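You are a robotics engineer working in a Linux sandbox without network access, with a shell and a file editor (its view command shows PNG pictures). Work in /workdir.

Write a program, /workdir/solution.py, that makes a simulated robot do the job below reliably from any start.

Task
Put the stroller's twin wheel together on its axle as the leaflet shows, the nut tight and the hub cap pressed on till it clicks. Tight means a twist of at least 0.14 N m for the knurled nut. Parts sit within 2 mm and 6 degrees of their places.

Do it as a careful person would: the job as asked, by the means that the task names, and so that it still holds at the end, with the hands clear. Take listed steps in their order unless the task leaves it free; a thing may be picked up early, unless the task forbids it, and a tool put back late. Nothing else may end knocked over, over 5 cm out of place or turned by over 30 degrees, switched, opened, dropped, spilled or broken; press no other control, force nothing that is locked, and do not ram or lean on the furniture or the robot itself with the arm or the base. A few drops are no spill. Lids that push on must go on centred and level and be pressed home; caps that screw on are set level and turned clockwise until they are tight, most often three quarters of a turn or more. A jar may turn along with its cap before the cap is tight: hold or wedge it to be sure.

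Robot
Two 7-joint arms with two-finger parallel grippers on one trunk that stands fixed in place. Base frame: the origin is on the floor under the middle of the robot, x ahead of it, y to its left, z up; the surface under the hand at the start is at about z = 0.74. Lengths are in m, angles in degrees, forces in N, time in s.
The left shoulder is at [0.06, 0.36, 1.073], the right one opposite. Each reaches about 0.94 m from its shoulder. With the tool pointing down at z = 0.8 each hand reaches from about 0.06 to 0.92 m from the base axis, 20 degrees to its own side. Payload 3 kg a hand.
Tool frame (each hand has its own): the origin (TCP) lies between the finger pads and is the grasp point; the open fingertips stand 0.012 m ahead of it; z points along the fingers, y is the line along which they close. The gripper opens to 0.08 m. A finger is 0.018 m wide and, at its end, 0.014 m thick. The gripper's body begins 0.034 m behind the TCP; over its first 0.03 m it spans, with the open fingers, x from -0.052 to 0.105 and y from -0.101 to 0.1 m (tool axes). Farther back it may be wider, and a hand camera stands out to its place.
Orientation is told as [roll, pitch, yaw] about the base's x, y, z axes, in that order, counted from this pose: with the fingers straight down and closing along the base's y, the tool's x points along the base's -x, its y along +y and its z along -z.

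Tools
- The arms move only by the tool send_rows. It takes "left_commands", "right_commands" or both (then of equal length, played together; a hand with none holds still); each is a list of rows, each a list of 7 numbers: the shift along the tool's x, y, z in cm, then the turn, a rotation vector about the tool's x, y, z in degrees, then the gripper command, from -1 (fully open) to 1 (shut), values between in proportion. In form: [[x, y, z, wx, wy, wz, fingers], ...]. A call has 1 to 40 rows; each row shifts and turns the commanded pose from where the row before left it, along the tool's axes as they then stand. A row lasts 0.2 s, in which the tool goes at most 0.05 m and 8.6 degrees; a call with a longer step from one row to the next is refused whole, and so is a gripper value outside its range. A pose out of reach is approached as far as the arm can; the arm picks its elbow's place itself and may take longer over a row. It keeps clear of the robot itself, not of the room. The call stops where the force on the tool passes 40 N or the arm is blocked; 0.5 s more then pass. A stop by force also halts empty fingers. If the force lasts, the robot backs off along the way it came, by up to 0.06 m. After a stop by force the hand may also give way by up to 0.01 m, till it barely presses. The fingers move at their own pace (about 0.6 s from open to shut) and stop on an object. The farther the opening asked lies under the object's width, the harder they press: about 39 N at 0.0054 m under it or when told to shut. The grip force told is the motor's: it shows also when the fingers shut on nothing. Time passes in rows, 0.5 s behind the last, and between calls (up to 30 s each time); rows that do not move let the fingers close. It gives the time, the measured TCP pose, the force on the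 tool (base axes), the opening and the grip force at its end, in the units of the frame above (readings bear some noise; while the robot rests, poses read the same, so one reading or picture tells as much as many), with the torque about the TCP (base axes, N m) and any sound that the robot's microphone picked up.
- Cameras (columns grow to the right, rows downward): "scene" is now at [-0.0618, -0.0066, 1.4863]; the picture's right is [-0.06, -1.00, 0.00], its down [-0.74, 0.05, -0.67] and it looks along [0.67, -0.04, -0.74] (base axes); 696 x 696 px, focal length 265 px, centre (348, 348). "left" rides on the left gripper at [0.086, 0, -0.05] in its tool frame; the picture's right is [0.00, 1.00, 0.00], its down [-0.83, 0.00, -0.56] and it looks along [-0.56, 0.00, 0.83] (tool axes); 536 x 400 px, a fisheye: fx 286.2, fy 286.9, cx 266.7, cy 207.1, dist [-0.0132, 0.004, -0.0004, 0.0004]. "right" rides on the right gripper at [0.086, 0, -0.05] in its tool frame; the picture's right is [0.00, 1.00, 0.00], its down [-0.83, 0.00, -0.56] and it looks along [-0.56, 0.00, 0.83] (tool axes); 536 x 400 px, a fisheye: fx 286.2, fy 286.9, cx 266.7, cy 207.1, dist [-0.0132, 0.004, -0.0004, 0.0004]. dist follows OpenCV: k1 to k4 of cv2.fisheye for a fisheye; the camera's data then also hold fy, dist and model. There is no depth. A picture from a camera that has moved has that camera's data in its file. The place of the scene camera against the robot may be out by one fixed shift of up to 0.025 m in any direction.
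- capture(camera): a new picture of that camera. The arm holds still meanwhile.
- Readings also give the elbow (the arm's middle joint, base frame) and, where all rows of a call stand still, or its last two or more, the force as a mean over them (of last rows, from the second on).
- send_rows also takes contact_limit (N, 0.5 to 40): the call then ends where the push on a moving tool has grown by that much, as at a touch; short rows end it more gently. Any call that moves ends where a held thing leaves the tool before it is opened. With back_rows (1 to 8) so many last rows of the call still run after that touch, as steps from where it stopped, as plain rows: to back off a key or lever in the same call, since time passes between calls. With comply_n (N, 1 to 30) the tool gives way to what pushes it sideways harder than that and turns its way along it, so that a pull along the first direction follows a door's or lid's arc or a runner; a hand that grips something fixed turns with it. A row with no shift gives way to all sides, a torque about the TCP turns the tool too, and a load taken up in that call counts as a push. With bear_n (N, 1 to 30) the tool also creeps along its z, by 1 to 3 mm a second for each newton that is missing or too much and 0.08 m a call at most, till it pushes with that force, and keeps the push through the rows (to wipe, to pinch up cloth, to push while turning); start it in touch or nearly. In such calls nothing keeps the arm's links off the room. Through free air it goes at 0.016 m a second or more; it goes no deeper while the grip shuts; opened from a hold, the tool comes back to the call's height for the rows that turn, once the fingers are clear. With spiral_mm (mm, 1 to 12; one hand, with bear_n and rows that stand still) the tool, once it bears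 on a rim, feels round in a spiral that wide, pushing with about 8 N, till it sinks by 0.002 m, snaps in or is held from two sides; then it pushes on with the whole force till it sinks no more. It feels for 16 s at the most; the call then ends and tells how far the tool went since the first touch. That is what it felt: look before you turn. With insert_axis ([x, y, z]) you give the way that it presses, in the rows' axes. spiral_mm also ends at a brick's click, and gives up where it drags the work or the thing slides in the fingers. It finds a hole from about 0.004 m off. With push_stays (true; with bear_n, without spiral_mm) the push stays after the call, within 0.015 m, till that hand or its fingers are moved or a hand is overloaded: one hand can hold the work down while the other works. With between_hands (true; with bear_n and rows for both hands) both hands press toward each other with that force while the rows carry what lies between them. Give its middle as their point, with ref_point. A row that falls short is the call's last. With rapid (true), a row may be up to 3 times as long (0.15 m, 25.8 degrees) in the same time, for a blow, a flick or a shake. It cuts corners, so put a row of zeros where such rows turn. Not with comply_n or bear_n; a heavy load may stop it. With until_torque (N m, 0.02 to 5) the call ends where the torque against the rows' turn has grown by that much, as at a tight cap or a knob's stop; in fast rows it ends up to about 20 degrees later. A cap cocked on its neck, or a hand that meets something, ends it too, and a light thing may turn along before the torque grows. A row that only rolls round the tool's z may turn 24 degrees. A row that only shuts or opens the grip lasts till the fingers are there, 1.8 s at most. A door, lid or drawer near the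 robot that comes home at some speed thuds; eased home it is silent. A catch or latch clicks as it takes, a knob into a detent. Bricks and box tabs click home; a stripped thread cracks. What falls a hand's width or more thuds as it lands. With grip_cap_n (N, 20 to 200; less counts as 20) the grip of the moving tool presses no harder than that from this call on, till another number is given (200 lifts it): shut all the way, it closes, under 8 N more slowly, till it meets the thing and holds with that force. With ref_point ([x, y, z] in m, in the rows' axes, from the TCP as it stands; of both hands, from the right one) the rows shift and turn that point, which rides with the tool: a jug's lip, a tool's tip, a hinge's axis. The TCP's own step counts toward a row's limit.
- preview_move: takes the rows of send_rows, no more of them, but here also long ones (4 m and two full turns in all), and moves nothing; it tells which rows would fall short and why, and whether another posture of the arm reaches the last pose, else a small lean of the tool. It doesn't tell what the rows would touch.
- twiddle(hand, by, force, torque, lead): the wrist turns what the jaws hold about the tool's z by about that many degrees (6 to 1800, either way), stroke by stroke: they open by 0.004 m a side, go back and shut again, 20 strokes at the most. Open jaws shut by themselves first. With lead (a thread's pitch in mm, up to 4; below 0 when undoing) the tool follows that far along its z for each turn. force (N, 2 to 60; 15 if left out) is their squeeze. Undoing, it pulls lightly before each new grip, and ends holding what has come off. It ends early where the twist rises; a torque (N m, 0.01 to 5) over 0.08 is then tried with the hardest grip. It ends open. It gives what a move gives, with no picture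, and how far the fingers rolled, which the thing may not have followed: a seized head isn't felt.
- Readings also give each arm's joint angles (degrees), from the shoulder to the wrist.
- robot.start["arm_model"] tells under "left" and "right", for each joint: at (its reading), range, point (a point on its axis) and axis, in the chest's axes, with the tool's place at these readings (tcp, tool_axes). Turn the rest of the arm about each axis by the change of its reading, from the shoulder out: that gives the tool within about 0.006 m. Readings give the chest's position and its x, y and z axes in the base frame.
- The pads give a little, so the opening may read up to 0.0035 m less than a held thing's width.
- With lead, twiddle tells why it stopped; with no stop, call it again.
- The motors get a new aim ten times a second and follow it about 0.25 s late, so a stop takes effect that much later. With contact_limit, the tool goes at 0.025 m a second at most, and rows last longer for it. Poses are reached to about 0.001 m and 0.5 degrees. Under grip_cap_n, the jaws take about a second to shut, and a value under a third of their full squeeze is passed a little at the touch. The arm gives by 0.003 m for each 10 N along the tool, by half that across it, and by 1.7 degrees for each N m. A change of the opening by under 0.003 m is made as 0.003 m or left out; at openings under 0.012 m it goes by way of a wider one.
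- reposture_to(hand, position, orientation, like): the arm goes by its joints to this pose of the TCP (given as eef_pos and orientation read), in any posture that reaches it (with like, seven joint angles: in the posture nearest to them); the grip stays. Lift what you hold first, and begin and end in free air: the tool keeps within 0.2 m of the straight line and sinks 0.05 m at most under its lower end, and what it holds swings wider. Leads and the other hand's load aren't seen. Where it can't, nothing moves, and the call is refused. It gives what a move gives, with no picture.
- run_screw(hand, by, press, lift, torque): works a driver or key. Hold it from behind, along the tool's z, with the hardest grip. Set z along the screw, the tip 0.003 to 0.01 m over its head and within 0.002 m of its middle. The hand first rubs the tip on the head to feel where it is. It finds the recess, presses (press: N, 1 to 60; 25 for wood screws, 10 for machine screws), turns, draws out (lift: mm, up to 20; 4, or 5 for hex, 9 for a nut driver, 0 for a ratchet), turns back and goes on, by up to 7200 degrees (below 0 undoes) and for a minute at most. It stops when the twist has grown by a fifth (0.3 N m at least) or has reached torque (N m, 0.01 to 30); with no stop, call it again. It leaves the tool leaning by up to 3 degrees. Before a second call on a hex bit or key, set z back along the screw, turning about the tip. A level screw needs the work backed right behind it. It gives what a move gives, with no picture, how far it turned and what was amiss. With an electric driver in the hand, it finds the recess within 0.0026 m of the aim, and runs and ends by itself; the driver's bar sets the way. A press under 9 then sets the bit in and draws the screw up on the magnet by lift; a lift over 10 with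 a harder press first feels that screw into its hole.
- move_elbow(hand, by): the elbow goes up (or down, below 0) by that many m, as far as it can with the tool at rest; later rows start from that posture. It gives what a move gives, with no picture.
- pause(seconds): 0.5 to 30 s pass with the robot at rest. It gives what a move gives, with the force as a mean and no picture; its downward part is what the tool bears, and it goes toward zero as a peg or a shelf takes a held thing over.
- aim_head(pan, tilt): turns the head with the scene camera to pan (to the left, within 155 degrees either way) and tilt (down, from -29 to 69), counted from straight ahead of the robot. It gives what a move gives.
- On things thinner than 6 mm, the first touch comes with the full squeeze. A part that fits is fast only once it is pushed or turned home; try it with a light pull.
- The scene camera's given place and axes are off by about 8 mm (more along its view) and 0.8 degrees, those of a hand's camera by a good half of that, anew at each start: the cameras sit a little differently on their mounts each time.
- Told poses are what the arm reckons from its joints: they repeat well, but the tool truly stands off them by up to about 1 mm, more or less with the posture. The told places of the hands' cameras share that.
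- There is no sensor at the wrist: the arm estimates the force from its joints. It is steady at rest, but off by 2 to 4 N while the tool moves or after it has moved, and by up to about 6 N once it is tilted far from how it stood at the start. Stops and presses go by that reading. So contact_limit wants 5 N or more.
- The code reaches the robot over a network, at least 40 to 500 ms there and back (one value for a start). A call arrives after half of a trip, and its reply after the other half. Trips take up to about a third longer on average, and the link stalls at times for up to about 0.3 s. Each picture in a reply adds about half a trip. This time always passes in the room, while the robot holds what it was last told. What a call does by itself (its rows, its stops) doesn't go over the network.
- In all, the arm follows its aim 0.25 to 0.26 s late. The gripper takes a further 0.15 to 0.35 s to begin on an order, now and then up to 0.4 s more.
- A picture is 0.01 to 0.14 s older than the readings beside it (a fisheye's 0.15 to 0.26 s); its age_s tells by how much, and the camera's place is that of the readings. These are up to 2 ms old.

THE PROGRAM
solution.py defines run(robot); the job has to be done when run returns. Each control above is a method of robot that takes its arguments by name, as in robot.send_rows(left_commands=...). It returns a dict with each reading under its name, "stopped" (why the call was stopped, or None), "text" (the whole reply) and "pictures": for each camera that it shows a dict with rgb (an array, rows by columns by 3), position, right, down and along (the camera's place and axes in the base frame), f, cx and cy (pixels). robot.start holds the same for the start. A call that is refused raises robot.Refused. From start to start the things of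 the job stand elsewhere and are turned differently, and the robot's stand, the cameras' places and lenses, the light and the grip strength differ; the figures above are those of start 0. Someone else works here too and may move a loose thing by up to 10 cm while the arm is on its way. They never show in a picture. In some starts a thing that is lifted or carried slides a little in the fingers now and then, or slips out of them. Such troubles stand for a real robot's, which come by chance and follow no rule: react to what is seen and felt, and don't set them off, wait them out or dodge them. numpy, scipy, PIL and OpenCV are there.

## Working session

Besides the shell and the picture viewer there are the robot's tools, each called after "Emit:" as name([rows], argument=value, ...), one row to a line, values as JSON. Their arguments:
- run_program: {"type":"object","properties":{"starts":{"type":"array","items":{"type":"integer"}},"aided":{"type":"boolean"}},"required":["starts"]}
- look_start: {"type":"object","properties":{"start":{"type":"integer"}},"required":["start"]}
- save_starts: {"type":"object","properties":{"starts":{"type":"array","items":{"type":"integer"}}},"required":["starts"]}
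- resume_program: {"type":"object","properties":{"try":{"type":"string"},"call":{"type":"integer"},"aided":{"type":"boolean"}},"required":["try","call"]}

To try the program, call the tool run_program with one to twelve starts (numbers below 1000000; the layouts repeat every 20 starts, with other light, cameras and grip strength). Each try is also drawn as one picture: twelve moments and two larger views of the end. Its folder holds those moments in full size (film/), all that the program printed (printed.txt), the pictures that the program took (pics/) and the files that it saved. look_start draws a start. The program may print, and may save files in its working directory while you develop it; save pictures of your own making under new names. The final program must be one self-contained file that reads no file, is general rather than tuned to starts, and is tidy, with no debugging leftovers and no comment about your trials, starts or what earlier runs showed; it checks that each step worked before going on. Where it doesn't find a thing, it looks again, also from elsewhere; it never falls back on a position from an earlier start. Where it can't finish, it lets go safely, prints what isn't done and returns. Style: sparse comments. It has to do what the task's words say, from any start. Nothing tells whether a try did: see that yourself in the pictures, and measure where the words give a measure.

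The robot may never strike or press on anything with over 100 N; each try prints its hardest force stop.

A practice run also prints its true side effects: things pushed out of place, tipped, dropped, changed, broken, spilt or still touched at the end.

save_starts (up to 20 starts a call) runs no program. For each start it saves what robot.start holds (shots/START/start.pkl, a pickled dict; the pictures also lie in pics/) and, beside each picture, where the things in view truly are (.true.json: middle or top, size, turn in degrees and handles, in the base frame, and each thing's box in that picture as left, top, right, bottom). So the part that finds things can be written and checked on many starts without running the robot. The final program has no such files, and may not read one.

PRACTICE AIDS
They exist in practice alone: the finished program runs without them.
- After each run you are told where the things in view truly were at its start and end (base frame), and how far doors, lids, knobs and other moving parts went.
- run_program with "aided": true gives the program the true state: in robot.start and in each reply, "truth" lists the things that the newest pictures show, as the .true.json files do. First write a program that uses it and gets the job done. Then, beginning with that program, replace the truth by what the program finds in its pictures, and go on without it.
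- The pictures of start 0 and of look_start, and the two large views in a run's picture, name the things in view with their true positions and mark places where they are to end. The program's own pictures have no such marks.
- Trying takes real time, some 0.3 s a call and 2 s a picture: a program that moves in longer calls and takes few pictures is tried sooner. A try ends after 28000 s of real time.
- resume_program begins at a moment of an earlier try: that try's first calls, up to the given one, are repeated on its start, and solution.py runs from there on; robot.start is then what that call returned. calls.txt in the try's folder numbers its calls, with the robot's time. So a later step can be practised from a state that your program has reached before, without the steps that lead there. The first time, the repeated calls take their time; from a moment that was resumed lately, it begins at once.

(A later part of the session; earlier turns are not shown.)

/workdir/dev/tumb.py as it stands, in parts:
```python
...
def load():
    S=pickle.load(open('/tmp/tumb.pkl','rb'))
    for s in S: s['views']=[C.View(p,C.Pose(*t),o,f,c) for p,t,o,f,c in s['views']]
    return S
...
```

```bash
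cd /workdir; head -c 1500 runs/047_start803/calls.txt; echo; ls runs/047_start803/pics | wc -l; ls runs/047_start803/pics | head -5; cat dev/pics.py; cat dev/ed.py; ls dev
```

```text
1 1.2 s send_rows
2 2.6 s send_rows
3 4.9 s send_rows
4 7.1 s send_rows
5 9.2 s send_rows
6 10.6 s send_rows
7 11.1 s capture
8 13.7 s send_rows
9 15.2 s send_rows
10 15.7 s capture
11 18.2 s send_rows
12 19.6 s send_rows
13 20.2 s capture
14 22.9 s send_rows
15 25.1 s send_rows
16 27.3 s send_rows
17 29.6 s send_rows
18 31.1 s send_rows
19 31.7 s capture
20 34.2 s send_rows
21 35.6 s send_rows
22 36.1 s capture
23 38.6 s send_rows
24 40.2 s send_rows
25 40.7 s capture
26 44.6 s send_rows
27 46.1 s send_rows
28 46.6 s capture
29 49.9 s send_rows
30 51.7 s reposture_to
31 53.1 s send_rows
32 53.7 s capture
33 56.0 s send_rows
34 57.5 s send_rows
35 58.0 s capture
36 60.3 s send_rows
37 61.8 s send_rows
38 62.3 s capture
39 64.9 s send_rows
40 66.7 s reposture_to
41 68.2 s send_rows
42 68.7 s capture
43 71.2 s send_rows
44 72.7 s send_rows
45 73.2 s capture
46 75.9 s send_rows
47 78.0 s send_rows
48 80.7 s send_rows
49 83.4 s send_rows
50 84.8 s send_rows
51 85.5 s capture
52 88.4 s send_rows
53 89.8 s send_rows
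54 90.5 s capture
55 92.8 s send_rows
56 94.3 s send_rows
57 94.7 s capture
58 97.2 s send_rows
59 98.7 s send_rows
60 99.2 s capture
61 101.7 s send_rows
62 103.4 s reposture_to
63 105.0 s send_rows
64 105.5 s capture
65 108.0 s send_rows
66 109.7 s send_rows
67 110.2 s capture
68 118.1 s send_rows
69 120.4 s send_rows
70 123.0 s send_rows
71 126.0 s send_rows
72 128.2 s send_rows
73 128.8 s capture
74 130.9 s send_rows
75 132.3 s send_rows
76 132.9 s capture
77 135.5 
720
000_left.json
000_left.png
000_right.json
000_right.png
000_scene.json
import sys,glob,cv2,numpy as np
from data import sheet,label
run,a,b,step,cols,size=sys.argv[1],*map(int,sys.argv[2:7])
f=sorted(glob.glob(f'/workdir/runs/{run}/pics/*.png'),key=lambda x:int(x.split('/')[-1].split('_')[0]))
f=[x for x in f if a<=int(x.split('/')[-1].split('_')[0])<=b][::step]
ims=[label(cv2.resize(cv2.imread(x),(size,size*400//536),interpolation=cv2.INTER_AREA),x.split('/')[-1][:-4]) for x in f]
print(len(ims)); sheet(ims,cols,'/tmp/a.png')
def sub(f,a,b):
    f='/workdir/'+f; s=open(f).read(); assert s.count(a)==1,(f,a,s.count(a)); open(f,'w').write(s.replace(a,b))
def span(f,a,b,new):
    f='/workdir/'+f; s=open(f).read(); assert s.count(a)==1,(f,a,s.count(a)); i=s.index(a); j=s.index(b,i+1) if b else len(s); open(f,'w').write(s[:i]+new+s[j:])
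_core.py
a.png
b.png
base0.py
base1.py
build.py
c.png
call.py
crop.py
data.py
debug_tail.py
drift.py
drift2.py
drift3.py
ed.py
elb2.py
elbow.py
final_023.py
final_029.py
final_035.py
final_047.py
kin.py
l0.png
l1.png
l2.png
l3.png
l4.png
l5.png
lay.py
lg.sh
lint.py
m0.png
m1.png
m2.png
m3.png
m4.png
mc.py
mont.py
mont2.py
mounts.pkl
moved.py
near_tail.py
nut_tail.py
nutlog.py
nutnull.py
nutyaw.py
offline.py
pics.py
press.py
recover_tail.py
replay.py
say_tail.py
sheet.py
side2_tail.py
side_tail.py
slips.py
sol_016.py
sol_022.py
spir.py
stuck_tail.py
t_cal.py
t_col.py
t_fall.py
t_fall2.py
t_far.py
t_find.py
t_geo.py
t_hand.py
t_hand2.py
t_hand3.py
t_hand4.py
t_hand5.py
t_lie.py
t_lie2.py
t_loc.py
t_mouth.py
t_near.py
t_open.py
t_open2.py
t_peg.py
t_plan.py
t_plan2.py
t_rag.py
t_seat.py
t_seat2.py
t_sheet.py
t_side.py
t_side2.py
t_spots.py
t_survey.py
t_up.py
tip_tail.py
tumb.py
tumble_tail.py
twists.py
vis0.py
```

```bash
cd /workdir; cat src/20_find.py
```

```text
# ---------------------------------------------------------------- finding things by colour

def ramp(value, zero, one):
    return np.clip((value - zero) / (one - zero), 0, 1)


def tones(rgb):
    """Warmth, rosiness and lightness of colours."""
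    r, g, b = np.moveaxis(np.log(rgb.clip(0) + 8), -1, 0)
    return np.stack([(r - b) / 2, r + b - 2 * g, (r + g + b) / 3], -1)


def colour_cast(views):
    """A camera's tones of a neutral grey, taken from the blue board."""
    seen = np.concatenate([tones(v.rgb[:280:4, ::4]).reshape(-1, 3) for v in views])
    blue = seen[(seen[:, 0] < -0.07) & (seen[:, 2] > 4.0)]
    return np.median(blue, 0) + [0.20, 0.01, 0] if len(blue) > 200 else np.array([0.02, 0.02, 4.65])


def colours(rgb, cast):
    warm, rosy, light = np.moveaxis(tones(rgb) - cast.astype(np.float32), -1, 0)
    neutral = ramp(np.abs(warm), 0.15, 0.08) * ramp(np.abs(rosy), 0.2, 0.1)
    red, brass = ramp(rosy, 0.35, 0.6), ramp(rosy, -0.35, -0.6)
    wood = ramp(warm, 0.12, 0.2) * ramp(warm, 0.62, 0.52) * ramp(rosy, -0.03, -0.09) * (1 - brass)
    board = ramp(warm, -0.09, -0.14) * ramp(light, -1.3, -1.0)
    return {"red": red, "brass": brass, "wood": wood, "board": board, "other": 1 - wood - board,
            "seal": ramp(warm, 0.05, 0.15) * (1 - wood) * (1 - red) * (1 - brass),
            "amber": ramp(warm, 0.4, 0.6) * (1 - red),
            "grey": neutral * ramp(light, -0.75, -0.5),
            "pale": neutral * ramp(light, -0.4, -0.1),
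            "dark": ramp(light, -0.35, -0.65)}


class Grid:
    """A raster over the table: rows run along x and columns along y."""

    def __init__(self, low, high, cell):
        self.low, self.cell = np.array(low, float), cell
        self.shape = tuple(((np.array(high) - self.low) / cell).astype(int) + 1)

    def points(self, z):
        xy = np.moveaxis(np.indices(self.shape), 0, -1) * self.cell + self.low
        return np.dstack([xy, np.full(self.shape, z)])

    def index(self, points):
        cells = np.rint((points[..., :2] - self.low) / self.cell).astype(int)
        return cells[..., 0].clip(0, self.shape[0] - 1), cells[..., 1].clip(0, self.shape[1] - 1)

    def top_view(self, view, z):
        """The colour classes as they would lie at height z, and where they are seen."""
        points = self.points(z)
        seen = view.sees(points[::3, ::3], margin=4 * MM).repeat(3, 0).repeat(3, 1)
        return colours(view.sample(view.project(points)), view.cast), seen[:self.shape[0], :self.shape[1]]

    def band(self, inner, outer):
        n = int(outer * MM / self.cell) + 1
        r = np.hypot(*np.mgrid[-n:n + 1, -n:n + 1]) * self.cell / MM
        soft = self.cell / MM / 2
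        kernel = ramp(r, outer + soft, outer - soft) * (ramp(r, inner - soft, inner + soft) if inner else 1)
        return (kernel / kernel.sum()).astype(np.float32)


def pitch_for(axis):
    """The tool's pitch at which an axis, given in the tool's axes, stands upright."""
    return np.degrees(np.arctan2(axis[0], -axis[2]))


def tilt_left(axis):
    """The tilt that such an axis keeps with the hand leant as far as the table allows."""
    return max(0, pitch_for(axis) - 46, -24 - pitch_for(axis))


WORK_LOW, WORK_HIGH = np.array([0.25, -0.7]), np.array([1.05, 0.7])


@dataclass(eq=False)
class Thing:
    """A part at a pose. An inverted one is the cap with its mouth where the pose has its top."""
    kind: Kind
    pose: Pose
    score: float = 0.0
    view: View = None
    lost: bool = False
    inverted: bool = False

    @property
    def middle(self):
        return self.pose.place(-self.kind.height / 2 * UP)

    @property
    def top(self):
        return self.pose.place(self.kind.handle * UP)

    @property
    def foot(self):
        """The height of its lowest point."""
        kind, slant = self.kind, np.sin(np.radians(self.pose.tilt))
        return self.middle[2] - min(kind.radius, TYRE) * slant - kind.height / 2 * abs(self.pose.axis[2])

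    @property
    def lying(self):
        return self.pose.tilt > 60

    @property
    def edges(self):
        if self.lying and self.kind.lying_edges:
            return self.kind.lying_edges
        return MOUTH if self.inverted else self.kind.edges

    @property
    def other_end(self):
        return Pose(self.pose.place(-self.kind.height * UP), self.pose.R * [1, -1, -1])

    @property
    def tumbled(self):
        return self.lying or self.inverted

    def upward(self, tool):
        """The way along its axis that is to point up, in the axes of a tool. Only the cap has a wrong way up."""
        axis = self.pose.axis @ tool.R
        if self.lying and self.kind is not CAP:
            return min(axis, -axis, key=tilt_left)
        return -axis if self.inverted else axis

    def width(self, tool):
        """Its size between the jaws of a tool."""
        return self.kind.height if abs(self.pose.axis @ tool.R[:, 1]) > 0.8 else self.kind.width

    def lose(self, near):
        self.pose, self.lost, self.inverted = Pose(np.r_[near[:2], BOARD + self.kind.height]), True, False

    def discs(self):
        """Upright cylinders that hold its shape, each as the middle of its top and a radius."""
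        kind, pose = self.kind, self.pose
        top = 2 * self.middle[2] - self.foot
        slant = np.sin(np.radians(pose.tilt))
        shape = [(np.r_[self.middle[:2], top], np.hypot(kind.radius, kind.height / 2 * slant))]
        if kind.handle:
            shape += [(pose.place(z * kind.handle * UP), 5 * MM) for z in (0.4, 0.7, 1)]
        if kind is BRACKET:
            shape += [(self.middle + (x * pose.R[:, 0] + 12 * UP) * MM, 12 * MM) for x in range(-84, 76, 6)]
            shape += [(self.middle + PEDAL * pose.R[:, 0] + 16 * MM * UP, 19 * MM)]
        return [] if self.lost else shape


def sightings(kind, view, around=None, fallen=False, span=0.14):
    """The places in a view whose colours suit a kind of part (if fallen: whose size does), the best first."""
    centre, span = (view.camera.p, 0.42) if around is None else (around, span + kind.radius)
    low, high = np.maximum(centre[:2] - span, WORK_LOW), np.minimum(centre[:2] + span, WORK_HIGH)
    grid = Grid(low, np.maximum(high, low + 0.05), 1.3 * MM if kind.radius < 15 * MM else 2 * MM)
    z = kind.rests_on + kind.height + kind.bands_at
    classes, seen = grid.top_view(view, z)
    seen = seen.astype(np.float32)
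    score, cover, r = 0, 1, kind.radius / MM
    blob = [("other", 0, 0.55 * r, 0.5), ("other", 1.3 * r + 4, 1.3 * r + 10, -0.5)]
    for colour, inner, outer, weight in blob if fallen else kind.bands:
        kernel = grid.band(inner, outer)
        shown = cv2.filter2D(seen, -1, kernel, borderType=cv2.BORDER_CONSTANT)
        amount = cv2.filter2D(classes[colour] * seen, -1, kernel, borderType=cv2.BORDER_CONSTANT)
        score, cover = score + weight * amount / np.maximum(shown, 0.3), np.minimum(cover, shown)
    score = cv2.GaussianBlur(score * ramp(cover, 0.45, 0.85), (0, 0), 1.0)
    size = 2 * int(max(kind.radius, 15 * MM) / grid.cell) + 1
    peaks = (score > 0.25) & (score >= cv2.dilate(score, np.ones((size, size), np.uint8)))
    places = grid.points(z)
    found = [Thing(kind, Pose(places[i, j]), float(score[i, j]), view) for i, j in np.argwhere(peaks)]
    if kind is BRACKET:
        found = [bracket_from_pedal(t, grid, classes["pale"] * seen) for t in found]
    return sorted(found, key=lambda t: -t.score)


def bracket_from_pedal(pedal, grid, pale):
    """Follows the pale bar that leaves the red pedal. The bracket's x axis points at the pedal."""
    yaws = np.radians(np.arange(0, 360, 2))
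    along = np.stack([np.cos(yaws), np.sin(yaws)], -1)[:, None, None]
    across = along[..., ::-1] * [-1, 1]
    lengths = np.r_[22:66:4, 98:160:4][:, None, None] * MM

    def amount(offsets):
        at = pedal.pose.p[:2] - lengths * along + np.array(offsets)[:, None] * MM * across
        return pale[grid.index(at)].mean((1, 2))

    bar = amount([-8, -4, 0, 4, 8]) - 0.6 * amount([-30, -24, 24, 30]) - 0.1 * amount([-16, 16])
    best = bar.argmax()
    R = turn(yaws[best] * UP)
    top = pedal.pose.p - PEDAL * R[:, 0]
    top[2] = BOARD + BRACKET.height
    return Thing(BRACKET, Pose(top, R), min(pedal.score + 0.3, 1.0) * bar[best], pedal.view)


# ---------------------------------------------------------------- measuring a part's pose

SURE = 0.42


def resting(kind, axis, level, sighting):
    """The pose of a part with that axis which rests at that level, where it was sighted."""
    thing = Thing(kind, Pose(np.zeros(3), turn(swing(UP, axis)) @ sighting.pose.R))
    middle_z = level + thing.middle[2] - thing.foot
    shown = (kind.height / 2 + kind.bands_at) * axis[2] * axis
    if kind is BRACKET:
        return thing.pose.shifted(np.r_[sighting.pose.p[:2], middle_z] - thing.middle)
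    return thing.pose.shifted(sighting.view.along_sight(sighting.pose.p, middle_z + shown[2]) - shown - thing.middle)


def locate(sighting, views, lowest):
    """Fits a sighted part, which may lie level, lean on an edge or lie on its side, but not under the lowest level."""
    kind = sighting.kind
    levels = [z for z in (TABLE, BOARD, STAND) if lowest <= z <= kind.rests_on]
    compass = [yaw_turn(a)[:, 0] for a in range(0, 360, 15)]
    lean = np.arcsin(min(0.5, (BOARD - TABLE) / (1.33 * kind.radius)))
    shifts = lattice((21, 21, 0) if kind is BRACKET else (12, 12, 0), 1.2)
    reaches = (5, 3, 2, 1.5, 1.2)

    def settled(edges, start):
        spread = leeway(5, 5, 3, 6, 6, 10 if edges is kind.lying_edges else 1)
        pose, _ = fit(edges, views, start, spread, reaches=reaches)
        thing = Thing(kind, pose, view=sighting.view, inverted=edges is MOUTH)
        level = min(levels, key=lambda z: abs(z - thing.foot))
        axis = UP if pose.tilt < 45 else unit(pose.axis * [1, 1, 0])
        if angle(axis, pose.axis) < min(6.0, 0.45 * np.degrees(lean)) and abs(level - thing.foot) < 4.5 * MM:
            thing.pose = Pose(pose.p, turn(swing(pose.axis, axis)) @ pose.R)
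            thing.pose = thing.pose.shifted((level - thing.foot) * UP)
            spread = leeway(5, 5, 0.01, 0.01, 0.01, 1) if axis is UP else leeway(5, 5, 0.3, 1, 1, 10)
            thing.pose, _ = fit(edges, views, thing.pose, spread)
            thing.score = fit(edges, views, thing.pose, leeway(1, 1, 0.5, 0.5, 0.5, 1), reaches=reaches[2:])[1] + 0.03
        else:
            thing.pose, share = fit(edges, views, pose, leeway(5, 5, 5, 10, 10, 1), reaches=reaches[3:])
            thing.score = share - 0.1 * ramp(lowest - thing.foot, 2 * MM, 6 * MM)
        if thing.inverted or thing.pose.tilt > 40:
            thing.score -= {SPACER: 0.0, CAP: 0.1}.get(kind, 0.2)
        return thing

    ways = [(kind.edges, [(UP, z) for z in levels])]
    if kind is not SPACER:
        ways += [(kind.edges, [(turn(k * lean * d) @ UP, lowest) for k in (0.75, 1.3) for d in compass[::3]])]
    if kind is CAP:
        ways += [(MOUTH, rests) for _, rests in ways]
    if kind.lying_edges:
        axes = [sighting.pose.R @ yaw_turn(a)[:, 1] for a in (-6, 0, 6)] if kind is BRACKET else compass[:12]
        ways += [(kind.lying_edges, product(axes, levels))]
    found = []
    for edges, rests in ways:
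        guesses = [resting(kind, axis, z, sighting) for axis, z in rests]
        found += [settled(edges, start) for start in best_guesses(edges, sighting.view, guesses, shifts, 3)]
    return max(found, key=lambda t: (t.inverted and t.score > SURE, t.score))


def openness(cap, end, view):
    """Above 0 where a view looks into the dark mouth of a cap on its side, below 0 where it shows the closed end."""
    patch = lattice((6, 6, 0), 3)
    patches = end.place(patch), cap.middle + CAP.radius * UP + patch
    face, wall = (view.sample(view.project(p)[None]).mean() for p in patches)
    facing = unit(end.local(view.camera.p))[2]
    note("mouth", "facing %.2f ratio %.2f" % (facing, face / wall))
    return ramp(facing, 0.1, 0.3) * (0.4 - face / wall)


def colour_share(kind, pose, views):
    """How much of a part on the axle shows the colour that it should have."""
    colour, radius, z, _ = kind.mark
    shares = []
    for view in views:
        near = pose.local(view.camera.p) * [1, 1, 0]
        points = pose.place(Circle(radius, z, half=NEAR).points(10 * near)[0])
        shares.append(colours(view.sample(view.project(points)[None]), view.cast)[colour].mean())
    return np.mean(shares)


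def height_on_axle(kind, seat, tip, views):
    """How far above its seat a part sits on the axle, or None if it is not there."""
    edges = kind.held_edges if kind in (NUT, BRACKET) else kind.edges
    rises = np.arange(0, tip[2] + kind.height - seat.p[2], 1 * MM)[:, None] * UP
    cocked = [Pose(seat.p, turn(np.radians(14) * yaw_turn(a)[:, 0])) for a in range(0, 360, 60)]
    found = []
    for start in [seat] + best_guesses(edges, views[0], [seat] + cocked, rises, 3):
        pose, share = fit(edges, views, start, leeway(0.7, 0.7, 3, 4, 4, 1))
        colour = colour_share(kind, pose, views)
        note("     dz %.1f dxy %.1f tilt %.1f share %.2f colour %.2f" % ((pose.p[2] - seat.p[2]) / MM, apart(pose.p, seat.p) / MM, pose.tilt, share, colour))
        if share > kind.mark[3] and colour > 0.5 and apart(pose.p, seat.p) < 5 * MM:
            found.append((share + 0.1 * (start is seat), pose.p[2] - seat.p[2]))
    return max(found)[1] if found else None


def pedal_turn(bracket):
    """The bracket's pose turned about its boss till its x axis points at the pedal."""
    pose, view = bracket.pose, bracket.view
    turns = [pose.R @ yaw_turn(a) for a in range(-24, 25)]
    patch = lattice((6, 12, 0), 3) + [PEDAL, 0, -3 * MM]
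    points = np.array([patch @ R.T + pose.p for R in turns])
    red = (colours(view.sample(view.project(points)), view.cast)["red"] * view.sees(points)).mean(1)
    best = np.flatnonzero(red >= 0.9 * red.max())
    return Pose(pose.p, turns[best[len(best) // 2]]) if red.max() > 0.6 and not bracket.lying else pose


def fit_in_hand(kind, hold, views):
    """Where a part lies between the jaws: it is centred there, but may have slid down or swung."""
    views, edges = [v.in_hand() for v in views], kind.held_edges or kind.edges
    pivot = hold.place(-min(kind.height, kind.depth) / 2 * UP)
    swung = [Pose(pivot + R @ (hold.p - pivot), R @ hold.R)
             for R in (turn([0, np.radians(a), 0]) for a in np.arange(-28, 29, 4))]
    shifts = lattice((1.2, 0, kind.depth / 2 / MM + 3), 0.6) + kind.depth / 2 * UP
    best, share = fit(edges, views, hold, leeway(0.4, 0.4, 0.7, 0.7, 1.5, 0.7))
    merit = share + 0.05
    for start in best_guesses(edges, views[-1], swung, shifts, 5):
        expected = min(swung, key=lambda pose: angle(pose.axis, start.axis))
        pose, found = fit(edges, views, start, leeway(0.6, 0.4, 5, 0.7, 6, 0.7), expected)
        doubt = 0.003 * angle(pose.axis, hold.axis) + 8 * abs(pose.p[2] - hold.p[2])
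        if found - doubt > merit:
            best, share, merit = pose, found, found - doubt
    return best, share


def rod_share(wheel, views):
    """How plainly an axle stands up from a wheel."""
    shares = []
    for view in views:
        pose, share = fit([RIM], [view], wheel.pose, leeway(9, 9, 9, 5, 5, 1), reaches=(14, 9, 5, 3, 2))
        if share > 0.5:
            pose, _ = fit([RIM, ROD], [view], pose, leeway(9, 9, 9, 5, 5, 1), reaches=(2, 1.5))
            shares += list(Trace([ROD], pose, view).measure(1.2).weights(pose, 1.5))
    return sum(shares) / max(len(shares), 16)


def calibrate(views, guess, fix, level):
    """Finds how a camera sits on its hand from views of one wheel. Returns the fix and the share of rim found."""
    def wheel(x):
        thing = Thing(AXLE, Pose(guess.p, turn(np.r_[x[9:], 0])))
        return thing.pose.shifted(x[6:9] + (level - thing.foot) * UP)

    x = np.r_[fix, np.zeros(3), swing(UP, guess.axis)[:2]]
    spread = np.r_[leeway(8, 8, 10, 1, 1, 1), 0.05, 0.05, 1e-5, 0.2, 0.2]
    for reach in (18, 14, 10, 6, 4, 2, 1.5, 1.5):
        for view in views:
            view.remount(x[:6])
        traces = [Trace([RIM], wheel(x), v).measure(reach) for v in views]
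        roots = [np.sqrt(t.weights(wheel(x), 1.5 * reach)) for t in traces]

        def residuals(y):
            for view in views:
                view.remount(y[:6])
            pose = wheel(y)
            return np.concatenate([w * t.misses(pose) for w, t in zip(roots, traces)] + [y / spread])

        x = gauss_newton(residuals, x, 2)
    residuals(x)
    return x[:6], wheel(x), np.concatenate([t.weights(wheel(x), 1.0) for t in traces]).mean()
```

```bash
cd /workdir/dev; export OMP_NUM_THREADS=1; awk '$4=="capture"{n++; if (n%10==0 && n<220) print n, $1, $2}' ../runs/047_start803/calls.txt | tr '\n' ';'; ls ../runs/047_start803/pics | grep png | tail -3; python3 pics.py 047_start803 60 140 1 9 178
```

```text
10 38 62.3;20 76 132.9;30 127 228.1;40 192 352.3;50 250 468.8;60 330 652.5;70 396 775.3;80 474 939.3;90 530 1043.4;100 585 1145.6;110 647 1260.2;120 699 1357.7;130 775 1518.7;140 907 1884.8;150 1053 2269.3;160 1157 2521.0;170 1296 2883.5;180 1432 3239.1;190 1560 3578.1;200 1668 3839.6;210 1805 4178.5;960_right.png
975_right.png
989_right.png
14
```

View /tmp/a.png

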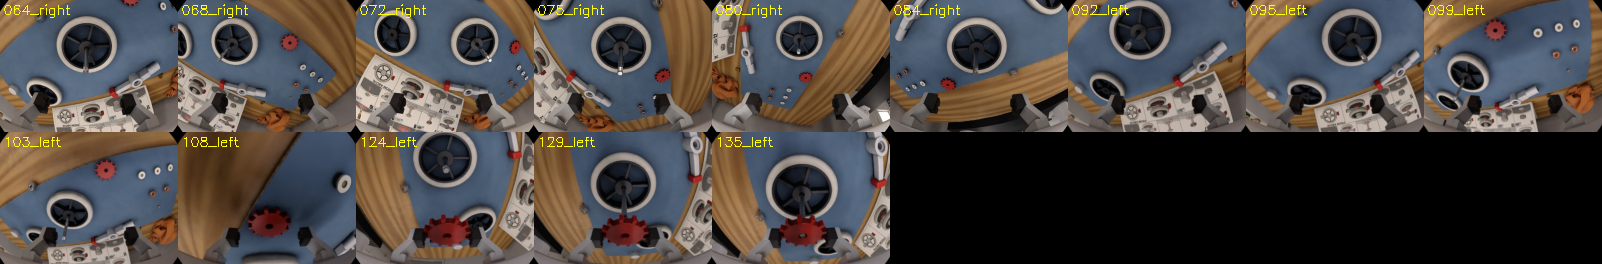

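```bash
cd /workdir/dev; export OMP_NUM_THREADS=1; python3 pics.py 047_start803 580 900 1 7 228
```

```text
46
```

View /tmp/a.png

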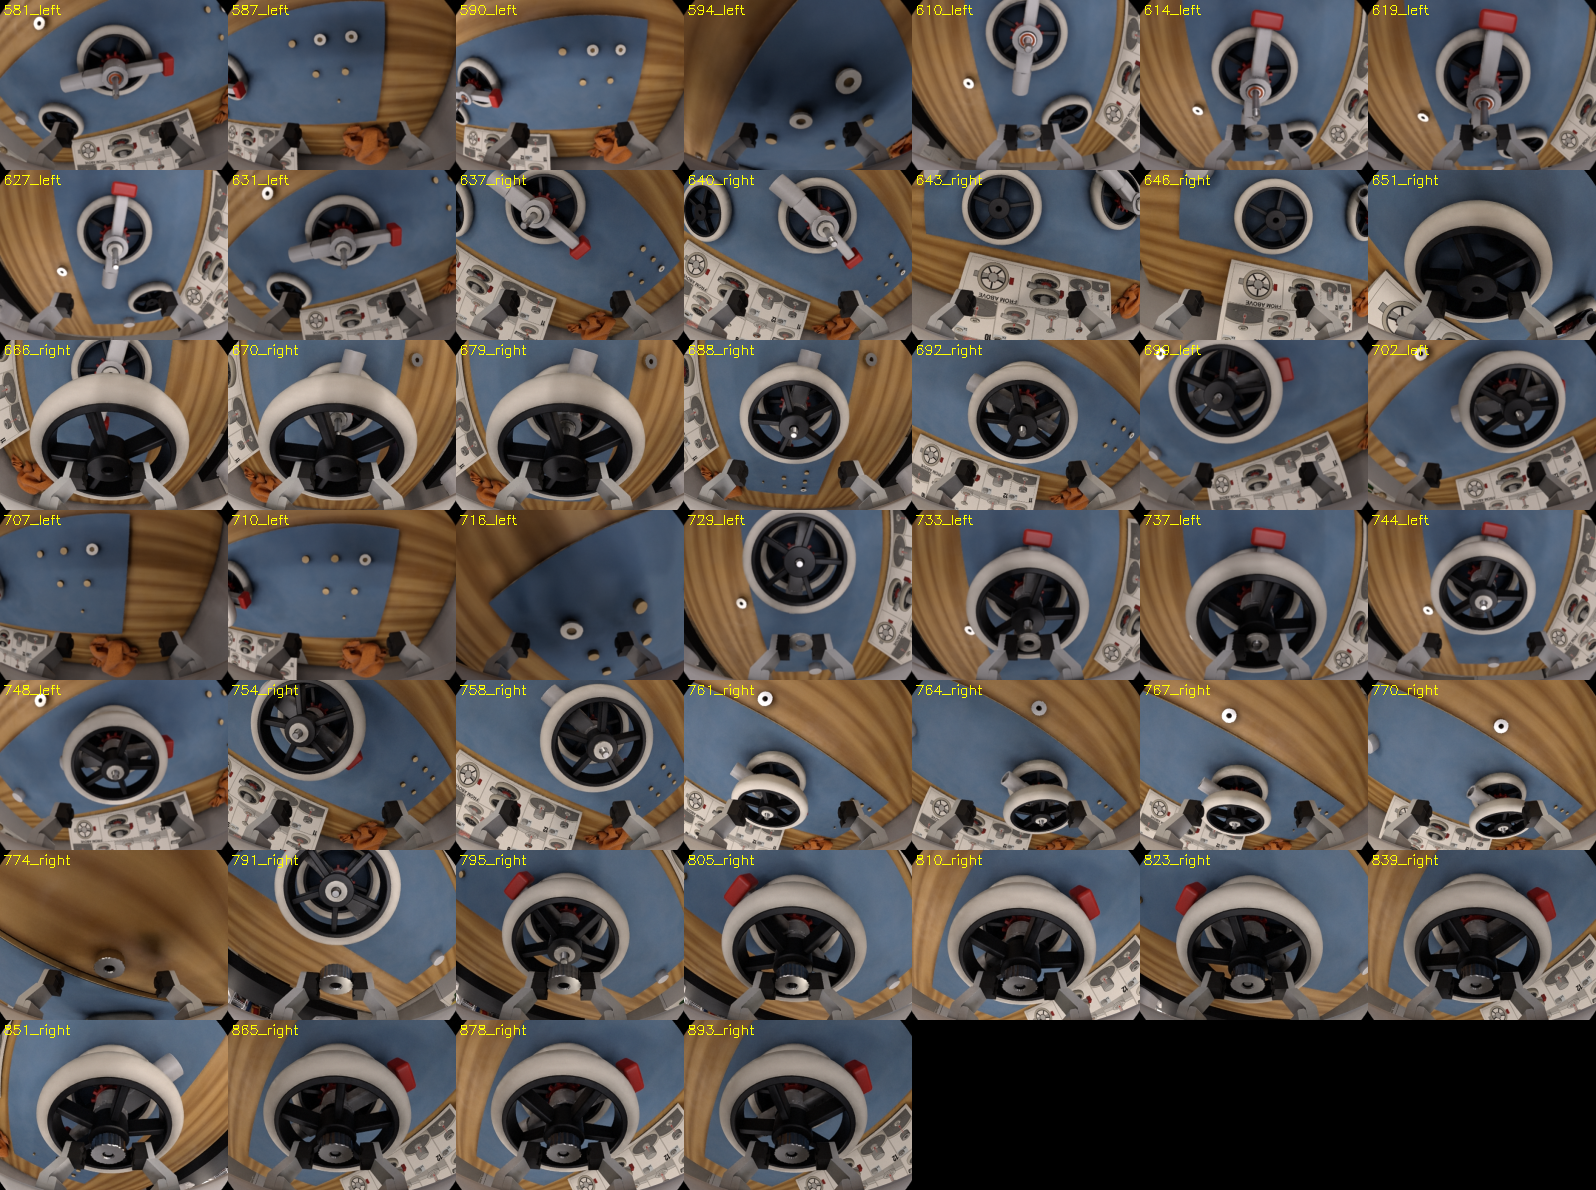

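```bash
cd /workdir/dev; export OMP_NUM_THREADS=1; python3 pics.py 047_start803 900 1500 1 7 228
```

```text
45
```

View /tmp/a.png

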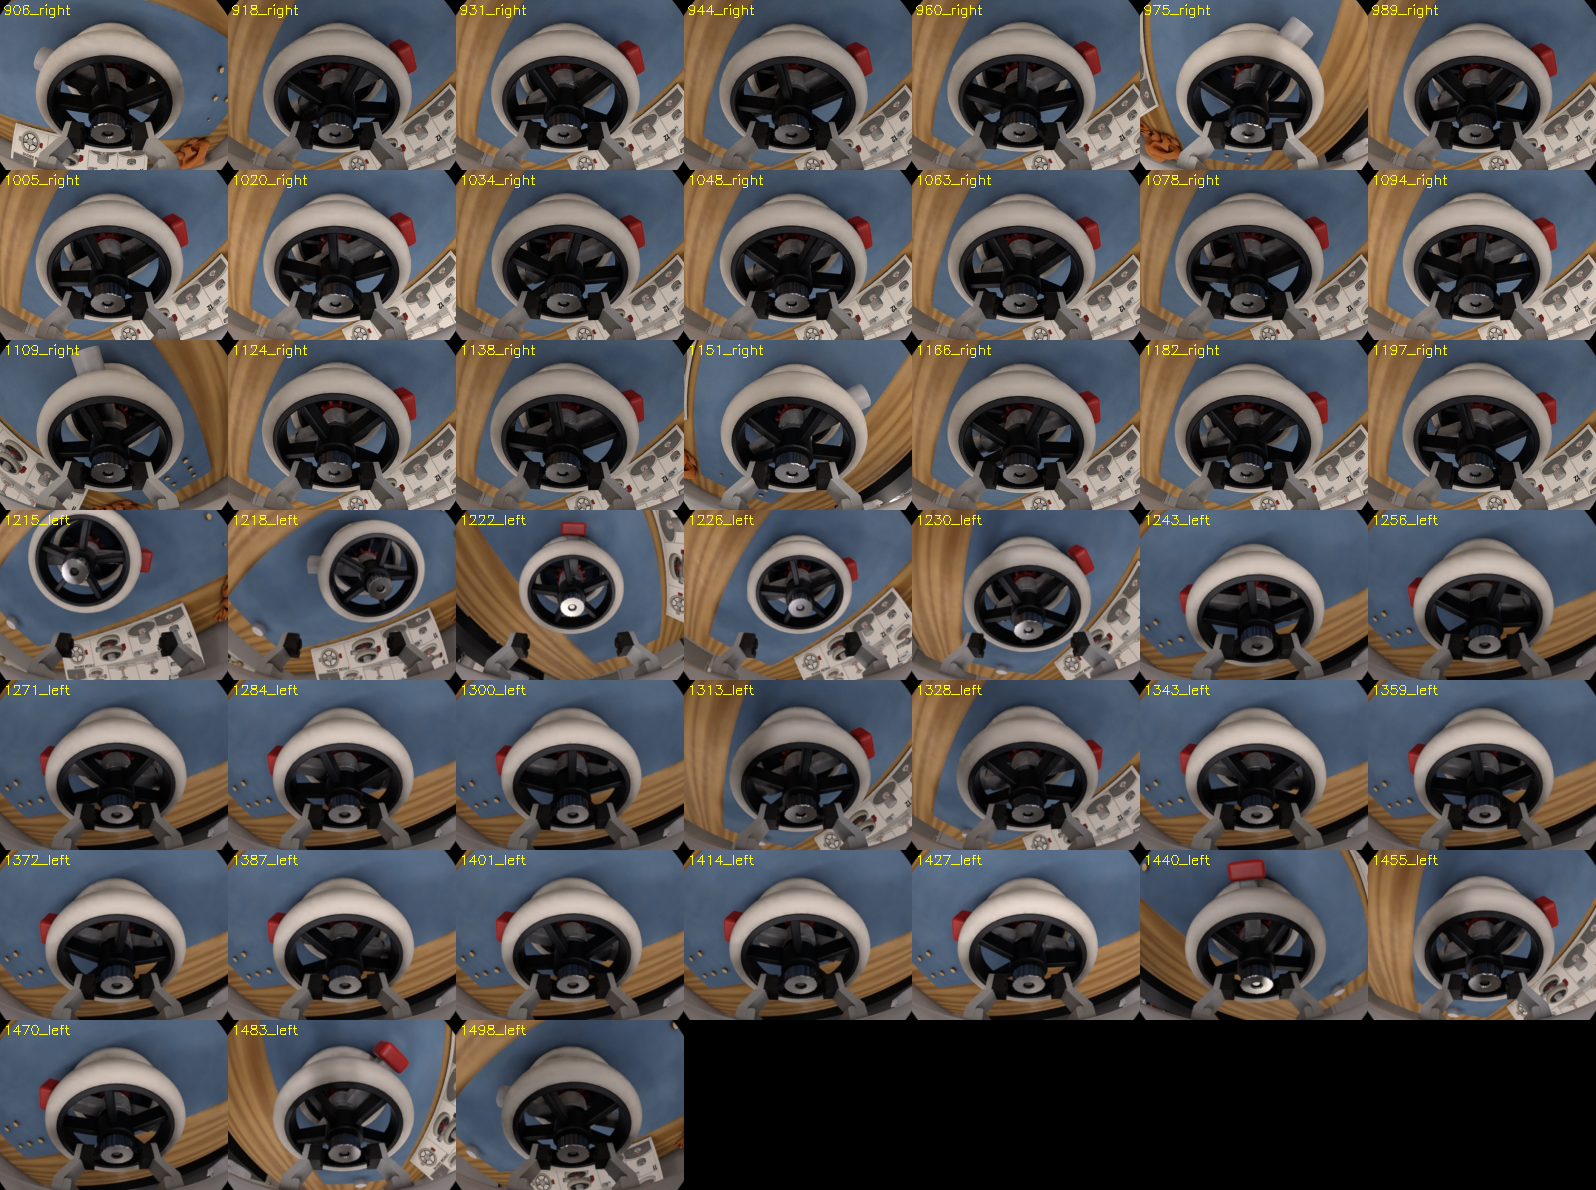

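```bash
cd /workdir/dev; export OMP_NUM_THREADS=1; cat ../runs/047_start803/pics/810_right.json | head -c 900; echo; cat > /tmp/z.py <<'E'
import json,glob,sys,numpy as np
run,a,b=sys.argv[1],int(sys.argv[2]),int(sys.argv[3])
f=sorted(glob.glob(f'/workdir/runs/{run}/pics/*.json'),key=lambda x:int(x.split('/')[-1].split('_')[0]))
for x in f:
    n=int(x.split('/')[-1].split('_')[0])
    if a<=n<=b and 'scene' not in x:
        d=json.load(open(x)); p=np.array(d['position']); r=np.array(d['right']); dn=np.array(d['down']); al=np.array(d['along'])
        X=-0.829*dn-0.559*al; Z=-0.559*dn+0.829*al
        t=p-0.086*X+0.05*Z
        print(x.split('/')[-1],np.round(t,4),'yaw %.0f'%np.degrees(np.arctan2(-X[1],-X[0])),'tilt %.1f'%np.degrees(np.arccos(-Z[2]/np.linalg.norm(Z))))
E
python3 /tmp/z.py 047_start803 790 1200; sed -n 790,870p ../runs/047_start803/calls.txt | awk '{printf "%s:%s%s ", $1,$2,($4=="send_rows"?"":"("$4")")}'; echo; tail -3 ../runs/047_start803/printed.txt
```

```text
{"position": [0.6147, 0.1064, 0.9206], "right": [0.7812, 0.6242, -0.0028], "down": [0.5229, -0.6519, 0.5493], "along": [0.341, -0.4307, -0.8356], "f": 286.2, "cx": 266.7, "cy": 207.1, "fy": 286.9, "dist": [-0.0132, 0.004, -0.0004, 0.0004], "model": "fisheye", "age_s": 0.217}
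791_right.json [0.6253 0.001  0.9213] yaw -142 tilt 0.5
795_right.json [0.6685 0.0351 0.8942] yaw -142 tilt 0.1
805_right.json [0.6689 0.036  0.8734] yaw -142 tilt 0.4
810_right.json [0.6679 0.0396 0.8696] yaw -51 tilt 0.7
823_right.json [0.6696 0.0391 0.8716] yaw -153 tilt 0.3
839_right.json [0.6677 0.0422 0.8708] yaw -51 tilt 0.5
851_right.json [0.6687 0.0416 0.8709] yaw 121 tilt 0.4
865_right.json [0.6689 0.0423 0.8714] yaw -52 tilt 0.4
878_right.json [0.6693 0.0423 0.8712] yaw -52 tilt 0.6
893_right.json [0.6694 0.0431 0.8713] yaw -52 tilt 0.2
906_right.json [0.6696 0.0428 0.8712] yaw 9 tilt 0.4
918_right.json [0.6704 0.0429 0.871 ] yaw -51 tilt 0.4
931_right.json [0.6701 0.0437 0.8708] yaw -52 tilt 0.6
944_right.json [0.6701 0.0438 0.8706] yaw -51 tilt 0.1
960_right.json [0.6708 0.0434 0.8717] yaw -51 tilt 0.7
975_right.json [0.6707 0.0442 0.8712] yaw 101 tilt 0.3
989_right.json [0.6706 0.0438 0.8709] yaw -52 tilt 0.5
1005_right.json [0.6704 0.0443 0.8719] yaw -52 tilt 0.4
1020_right.json [0.6707 0.0447 0.8714] yaw -53 tilt 0.5
1034_right.json [0.6711 0.044  0.8713] yaw -51 tilt 0.2
1048_right.json [0.6711 0.0448 0.8719] yaw -51 tilt 0.2
1063_right.json [0.6713 0.0449 0.8714] yaw -51 tilt 0.1
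1078_right.json [0.6719 0.045  0.8713] yaw -51 tilt 0.5
1094_right.json [0.6721 0.0447 0.8711] yaw -51 tilt 0.6
1109_right.json [0.6723 0.0449 0.8718] yaw 48 tilt 0.3
1124_right.json [0.6738 0.0449 0.8713] yaw -52 tilt 0.3
1138_right.json [0.6734 0.0457 0.8713] yaw -51 tilt 0.3
1151_right.json [0.6725 0.0452 0.8716] yaw 119 tilt 0.3
1166_right.json [0.6723 0.0455 0.871 ] yaw -51 tilt 0.3
1182_right.json [0.6737 0.0468 0.871 ] yaw -52 tilt 0.1
1197_right.json [0.6733 0.0464 0.8708] yaw -51 tilt 0.8
790:1556.5(move_elbow) 791:1557.8 792:1559.2 793:1560.7 794:1562.1 795:1563.9 796:1575.8 797:1578.4 798:1581.2 799:1582.6 800:1583.2(capture) 801:1584.8 802:1593.0 803:1594.7(move_elbow) 804:1596.0 805:1597.5 806:1599.0 807:1600.4 808:1602.2 809:1617.5 810:1619.9 811:1622.1 812:1623.6 813:1624.2(capture) 814:1625.7 815:1634.0 816:1635.3(move_elbow) 817:1636.5 818:1637.9 819:1639.4 820:1640.9 821:1642.4 822:1644.3 823:1659.1 824:1661.5 825:1663.8 826:1665.3 827:1665.9(capture) 828:1667.4 829:1675.6 830:1677.0(move_elbow) 831:1678.2 832:1679.8 833:1681.3 834:1682.8 835:1684.7 836:1695.9 837:1699.4 838:1702.1 839:1703.6 840:1704.1(capture) 841:1705.7 842:1712.5 843:1714.1(move_elbow) 844:1715.3 845:1716.8 846:1718.4 847:1720.3 848:1732.0 849:1734.5 850:1736.8 851:1738.3 852:1738.8(capture) 853:1740.3 854:1748.7 855:1750.3(move_elbow) 856:1751.5 857:1753.0 858:1754.5 859:1756.1 860:1769.5 861:1771.9 862:1774.2 863:1775.7 864:1776.4(capture) 865:1777.9 866:1786.1 867:1787.5(move_elbow) 868:1788.7 869:1790.2 870:1791.7 
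Not finished: the knurled nut could not be put in its place. Still to go on: knurled nut, hub cap.
```

```bash
cd /workdir; cat dev/side2_tail.py; cat dev/nut_tail.py; cat dev/debug_tail.py
```

```text
def _go(self):
    for arm in self.arms:
        arm.rise(TRAVEL); arm.move(tool_pose([min(arm.aim.p[0], 0.46), arm.aim.p[1], 0.98]))
    any(self.attempt(self.take_stock, *s) for s in SURVEYS)
    bench = self.bench
    for kind, seat in STEPS[:4]:
        part = min((t for t in bench.things if t.kind is kind), key=lambda t: apart(t.pose.p, self.tip) - t.lost)
        bench.add_to_axle(part, seat)
    b = [t for t in bench.things if t.kind is BRACKET][0]
    if PLACE:
        tip, Job.tip_over = Job.tip_over, lambda *a: None
        arm = self.pick_up(b).arm
        x, y, yaw = PLACE
        bar = arm.carried.pose.R[:, 0]; now = arm.angles(arm.aim)
        d = (yaw - np.degrees(np.arctan2(bar[1], bar[0])) + 90) % 180 - 90
        goals = []
        for k in (-180, 0, 180):
            for pitch in (0, -12, -24):
                tool = tool_pose([0, 0, 0], now[0] + d + k, pitch); held = Thing(BRACKET, tool @ arm.hold)
                tool = tool.shifted(np.r_[x, y, bench.floor[bench.grid.index(np.array([x, y]))]] - np.r_[held.middle[:2], held.foot])
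                if arm.reaches(tool): goals.append((abs(held.pose.R[2, 0]), len(goals), tool))
        goal = min(goals)[2]
        self.travel(arm, goal); arm.lower(goal.shifted(-2 * MM * UP), 2 * MM); arm.let_go()
        Job.tip_over = tip
    for kind, seat in STEPS[4:LAST]:
        note("==", kind.name)
        self.mount(kind, seat)
Job.work = _go
PLACE, LAST = None, 11


def _nuts(arm):
    arm.robot.capture(camera=arm.hand)
    return [t['yaw'] for n in ('knurled nut', 'axle wheel') for t in _S['now'] if t['name'] == n]
def _say(arm, tag):
    print(tag, 'yaw', arm.read('orientation')[2], 'z', arm.read('eef_pos')[2], 'Fz', arm.read('wrist_force')[2], 'Mz', arm.read('moment')[2], 'j7', arm.read('joint angles')[6], 'stop' * bool(arm.readings.get('stopped')), arm.readings.get('heard') or '', *_nuts(arm))
def _nut(self):
    arm = min(self.arms, key=lambda a: a.width); arm.opening = 0.038; arm.span = NUT.width
    nut = Thing(NUT, Pose(np.r_[arm.pose.p[:2], 0.869]))
    def regrip():
        grip = nut.pose.p + (FINGERTIP - NUT.depth) * UP
        arm.rise(grip[2]); arm.move(tool_pose(grip, arm.middle_yaw(grip) + TWIST - 10)); arm.lift_elbow(); arm.rest(); arm.settle(); arm.clasp(nut)
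    regrip(); self.wind(arm, 272, 8); _say(arm, 'a'); arm.unclasp(); regrip(); self.wind(arm, 176, 8); _say(arm, 'b'); arm.unclasp(); regrip()
    for k in range(22):
        self.wind(arm, 10, 2.5); _say(arm, k)
        if arm.read('moment')[2] > 1.0: break
    arm.unclasp(); _say(arm, 'open')
Job.work = _nut
Job.park = lambda *a: None


# ======== practice logging (not part of the final program)
import pickle as _pickle, traceback as _tb, time as _time
_S = dict(log=[], truth={}, t=0.0, n=0, lines=[])
_NAMES = {'twin wheel': 'axle wheel', 'axle wheel': 'axle wheel', 'loose wheel': 'loose wheel', 'brake ring': 'brake ring', 'washer': 'nylon washer', 'bearing': 'ball bearing',
          'spacer sleeve': 'spacer sleeve', 'leg bracket': 'leg bracket', 'knurled nut': 'knurled nut', 'hub cap': 'hub cap'}
def Held(arm, kind, hold):
    return Thing(kind, arm.pose @ hold)
def _show(x):
    if not isinstance(x, Thing):
        return str(x)
    c = x.middle if not x.kind.handle else x.pose.place(31 * MM * UP)
    s = '[%s %.3f,%.3f,%.4f t%.0f q%.2f' % (x.kind.name.split()[-1][:5], *c, x.pose.tilt, x.score)
    ts = [t for t in _S.get('now', []) if t['name'] == _NAMES[x.kind.name]]
    if ts:
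        t = min(ts, key=lambda t: np.linalg.norm(t['centre'] - c))
        s += ' err %.1f,%.1f,%.1f T%d' % (*((c - t['centre']) / MM), t['tilt'])
        if x.kind is NUT: s += ' axleyaw %s' % [t['yaw'] for t in _S['now'] if t['name'] == 'axle wheel']
    return s + ']'
def note(*w):
    np.set_printoptions(suppress=True, linewidth=200, precision=2)
    _S['lines'].append('%4.0f #%d p%d ' % (_S['t'], _S['n'], _S.get('pics', 0) - 1) + ' '.join(map(_show, w)))
class _Tap:
    def __init__(s, robot):
        s._r = robot; s.start = robot.start; s.Refused = robot.Refused
        _S['log'].append(('start', {}, robot.start))
    def __getattr__(s, name):
        f = getattr(s._r, name)
        def call(**k):
            r = f(**k); _S['n'] += 1
            _S['t'] = r.get('time_s', _S['t'])
            if name == 'capture':
                _S['pics'] = _S.get('pics', 0) + 1
                if 'truth' in r: _S['now'] = [t for t in r['truth'] if 'size' in t]
            _S['log'].append((name, k, r))
            odd = [key for key in r if 'leant' in key or 'slip' in key or ('reach' in key and name == 'send_rows')]
            st = r.get('stopped')
            if odd or (st and 'as much as was asked' not in st and 'until_torque' not in k and 'spiral_mm' not in k): note('!!', (st or '')[:170], odd)
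            if r.get('heard'): note('HEARD', r['heard'])
            return r
        return call
_run = run
def run(robot):
    t0 = _time.process_time()
    try:
        _run(_Tap(robot))
    except Exception:
        note('CRASH', _tb.format_exc()[-900:]); print(_tb.format_exc()[-600:])
    finally:
        open('log.txt', 'w').write('\n'.join(_S['lines']) + '\n')
        _pickle.dump(_S['log'], open('tap.pkl', 'wb'))
        print('cpu %.0f s; flags:' % (_time.process_time() - t0), ' | '.join(l[5:90].replace("SETBACK the","") for l in _S["lines"] if "left the tool" not in l and any(k in l for k in ("SETBACK", "!!", "COAX", "NOT ENT")))[:_S.get("flagw", 400)], 'spirals', sum('SPIRAL' in l for l in _S['lines']))
```

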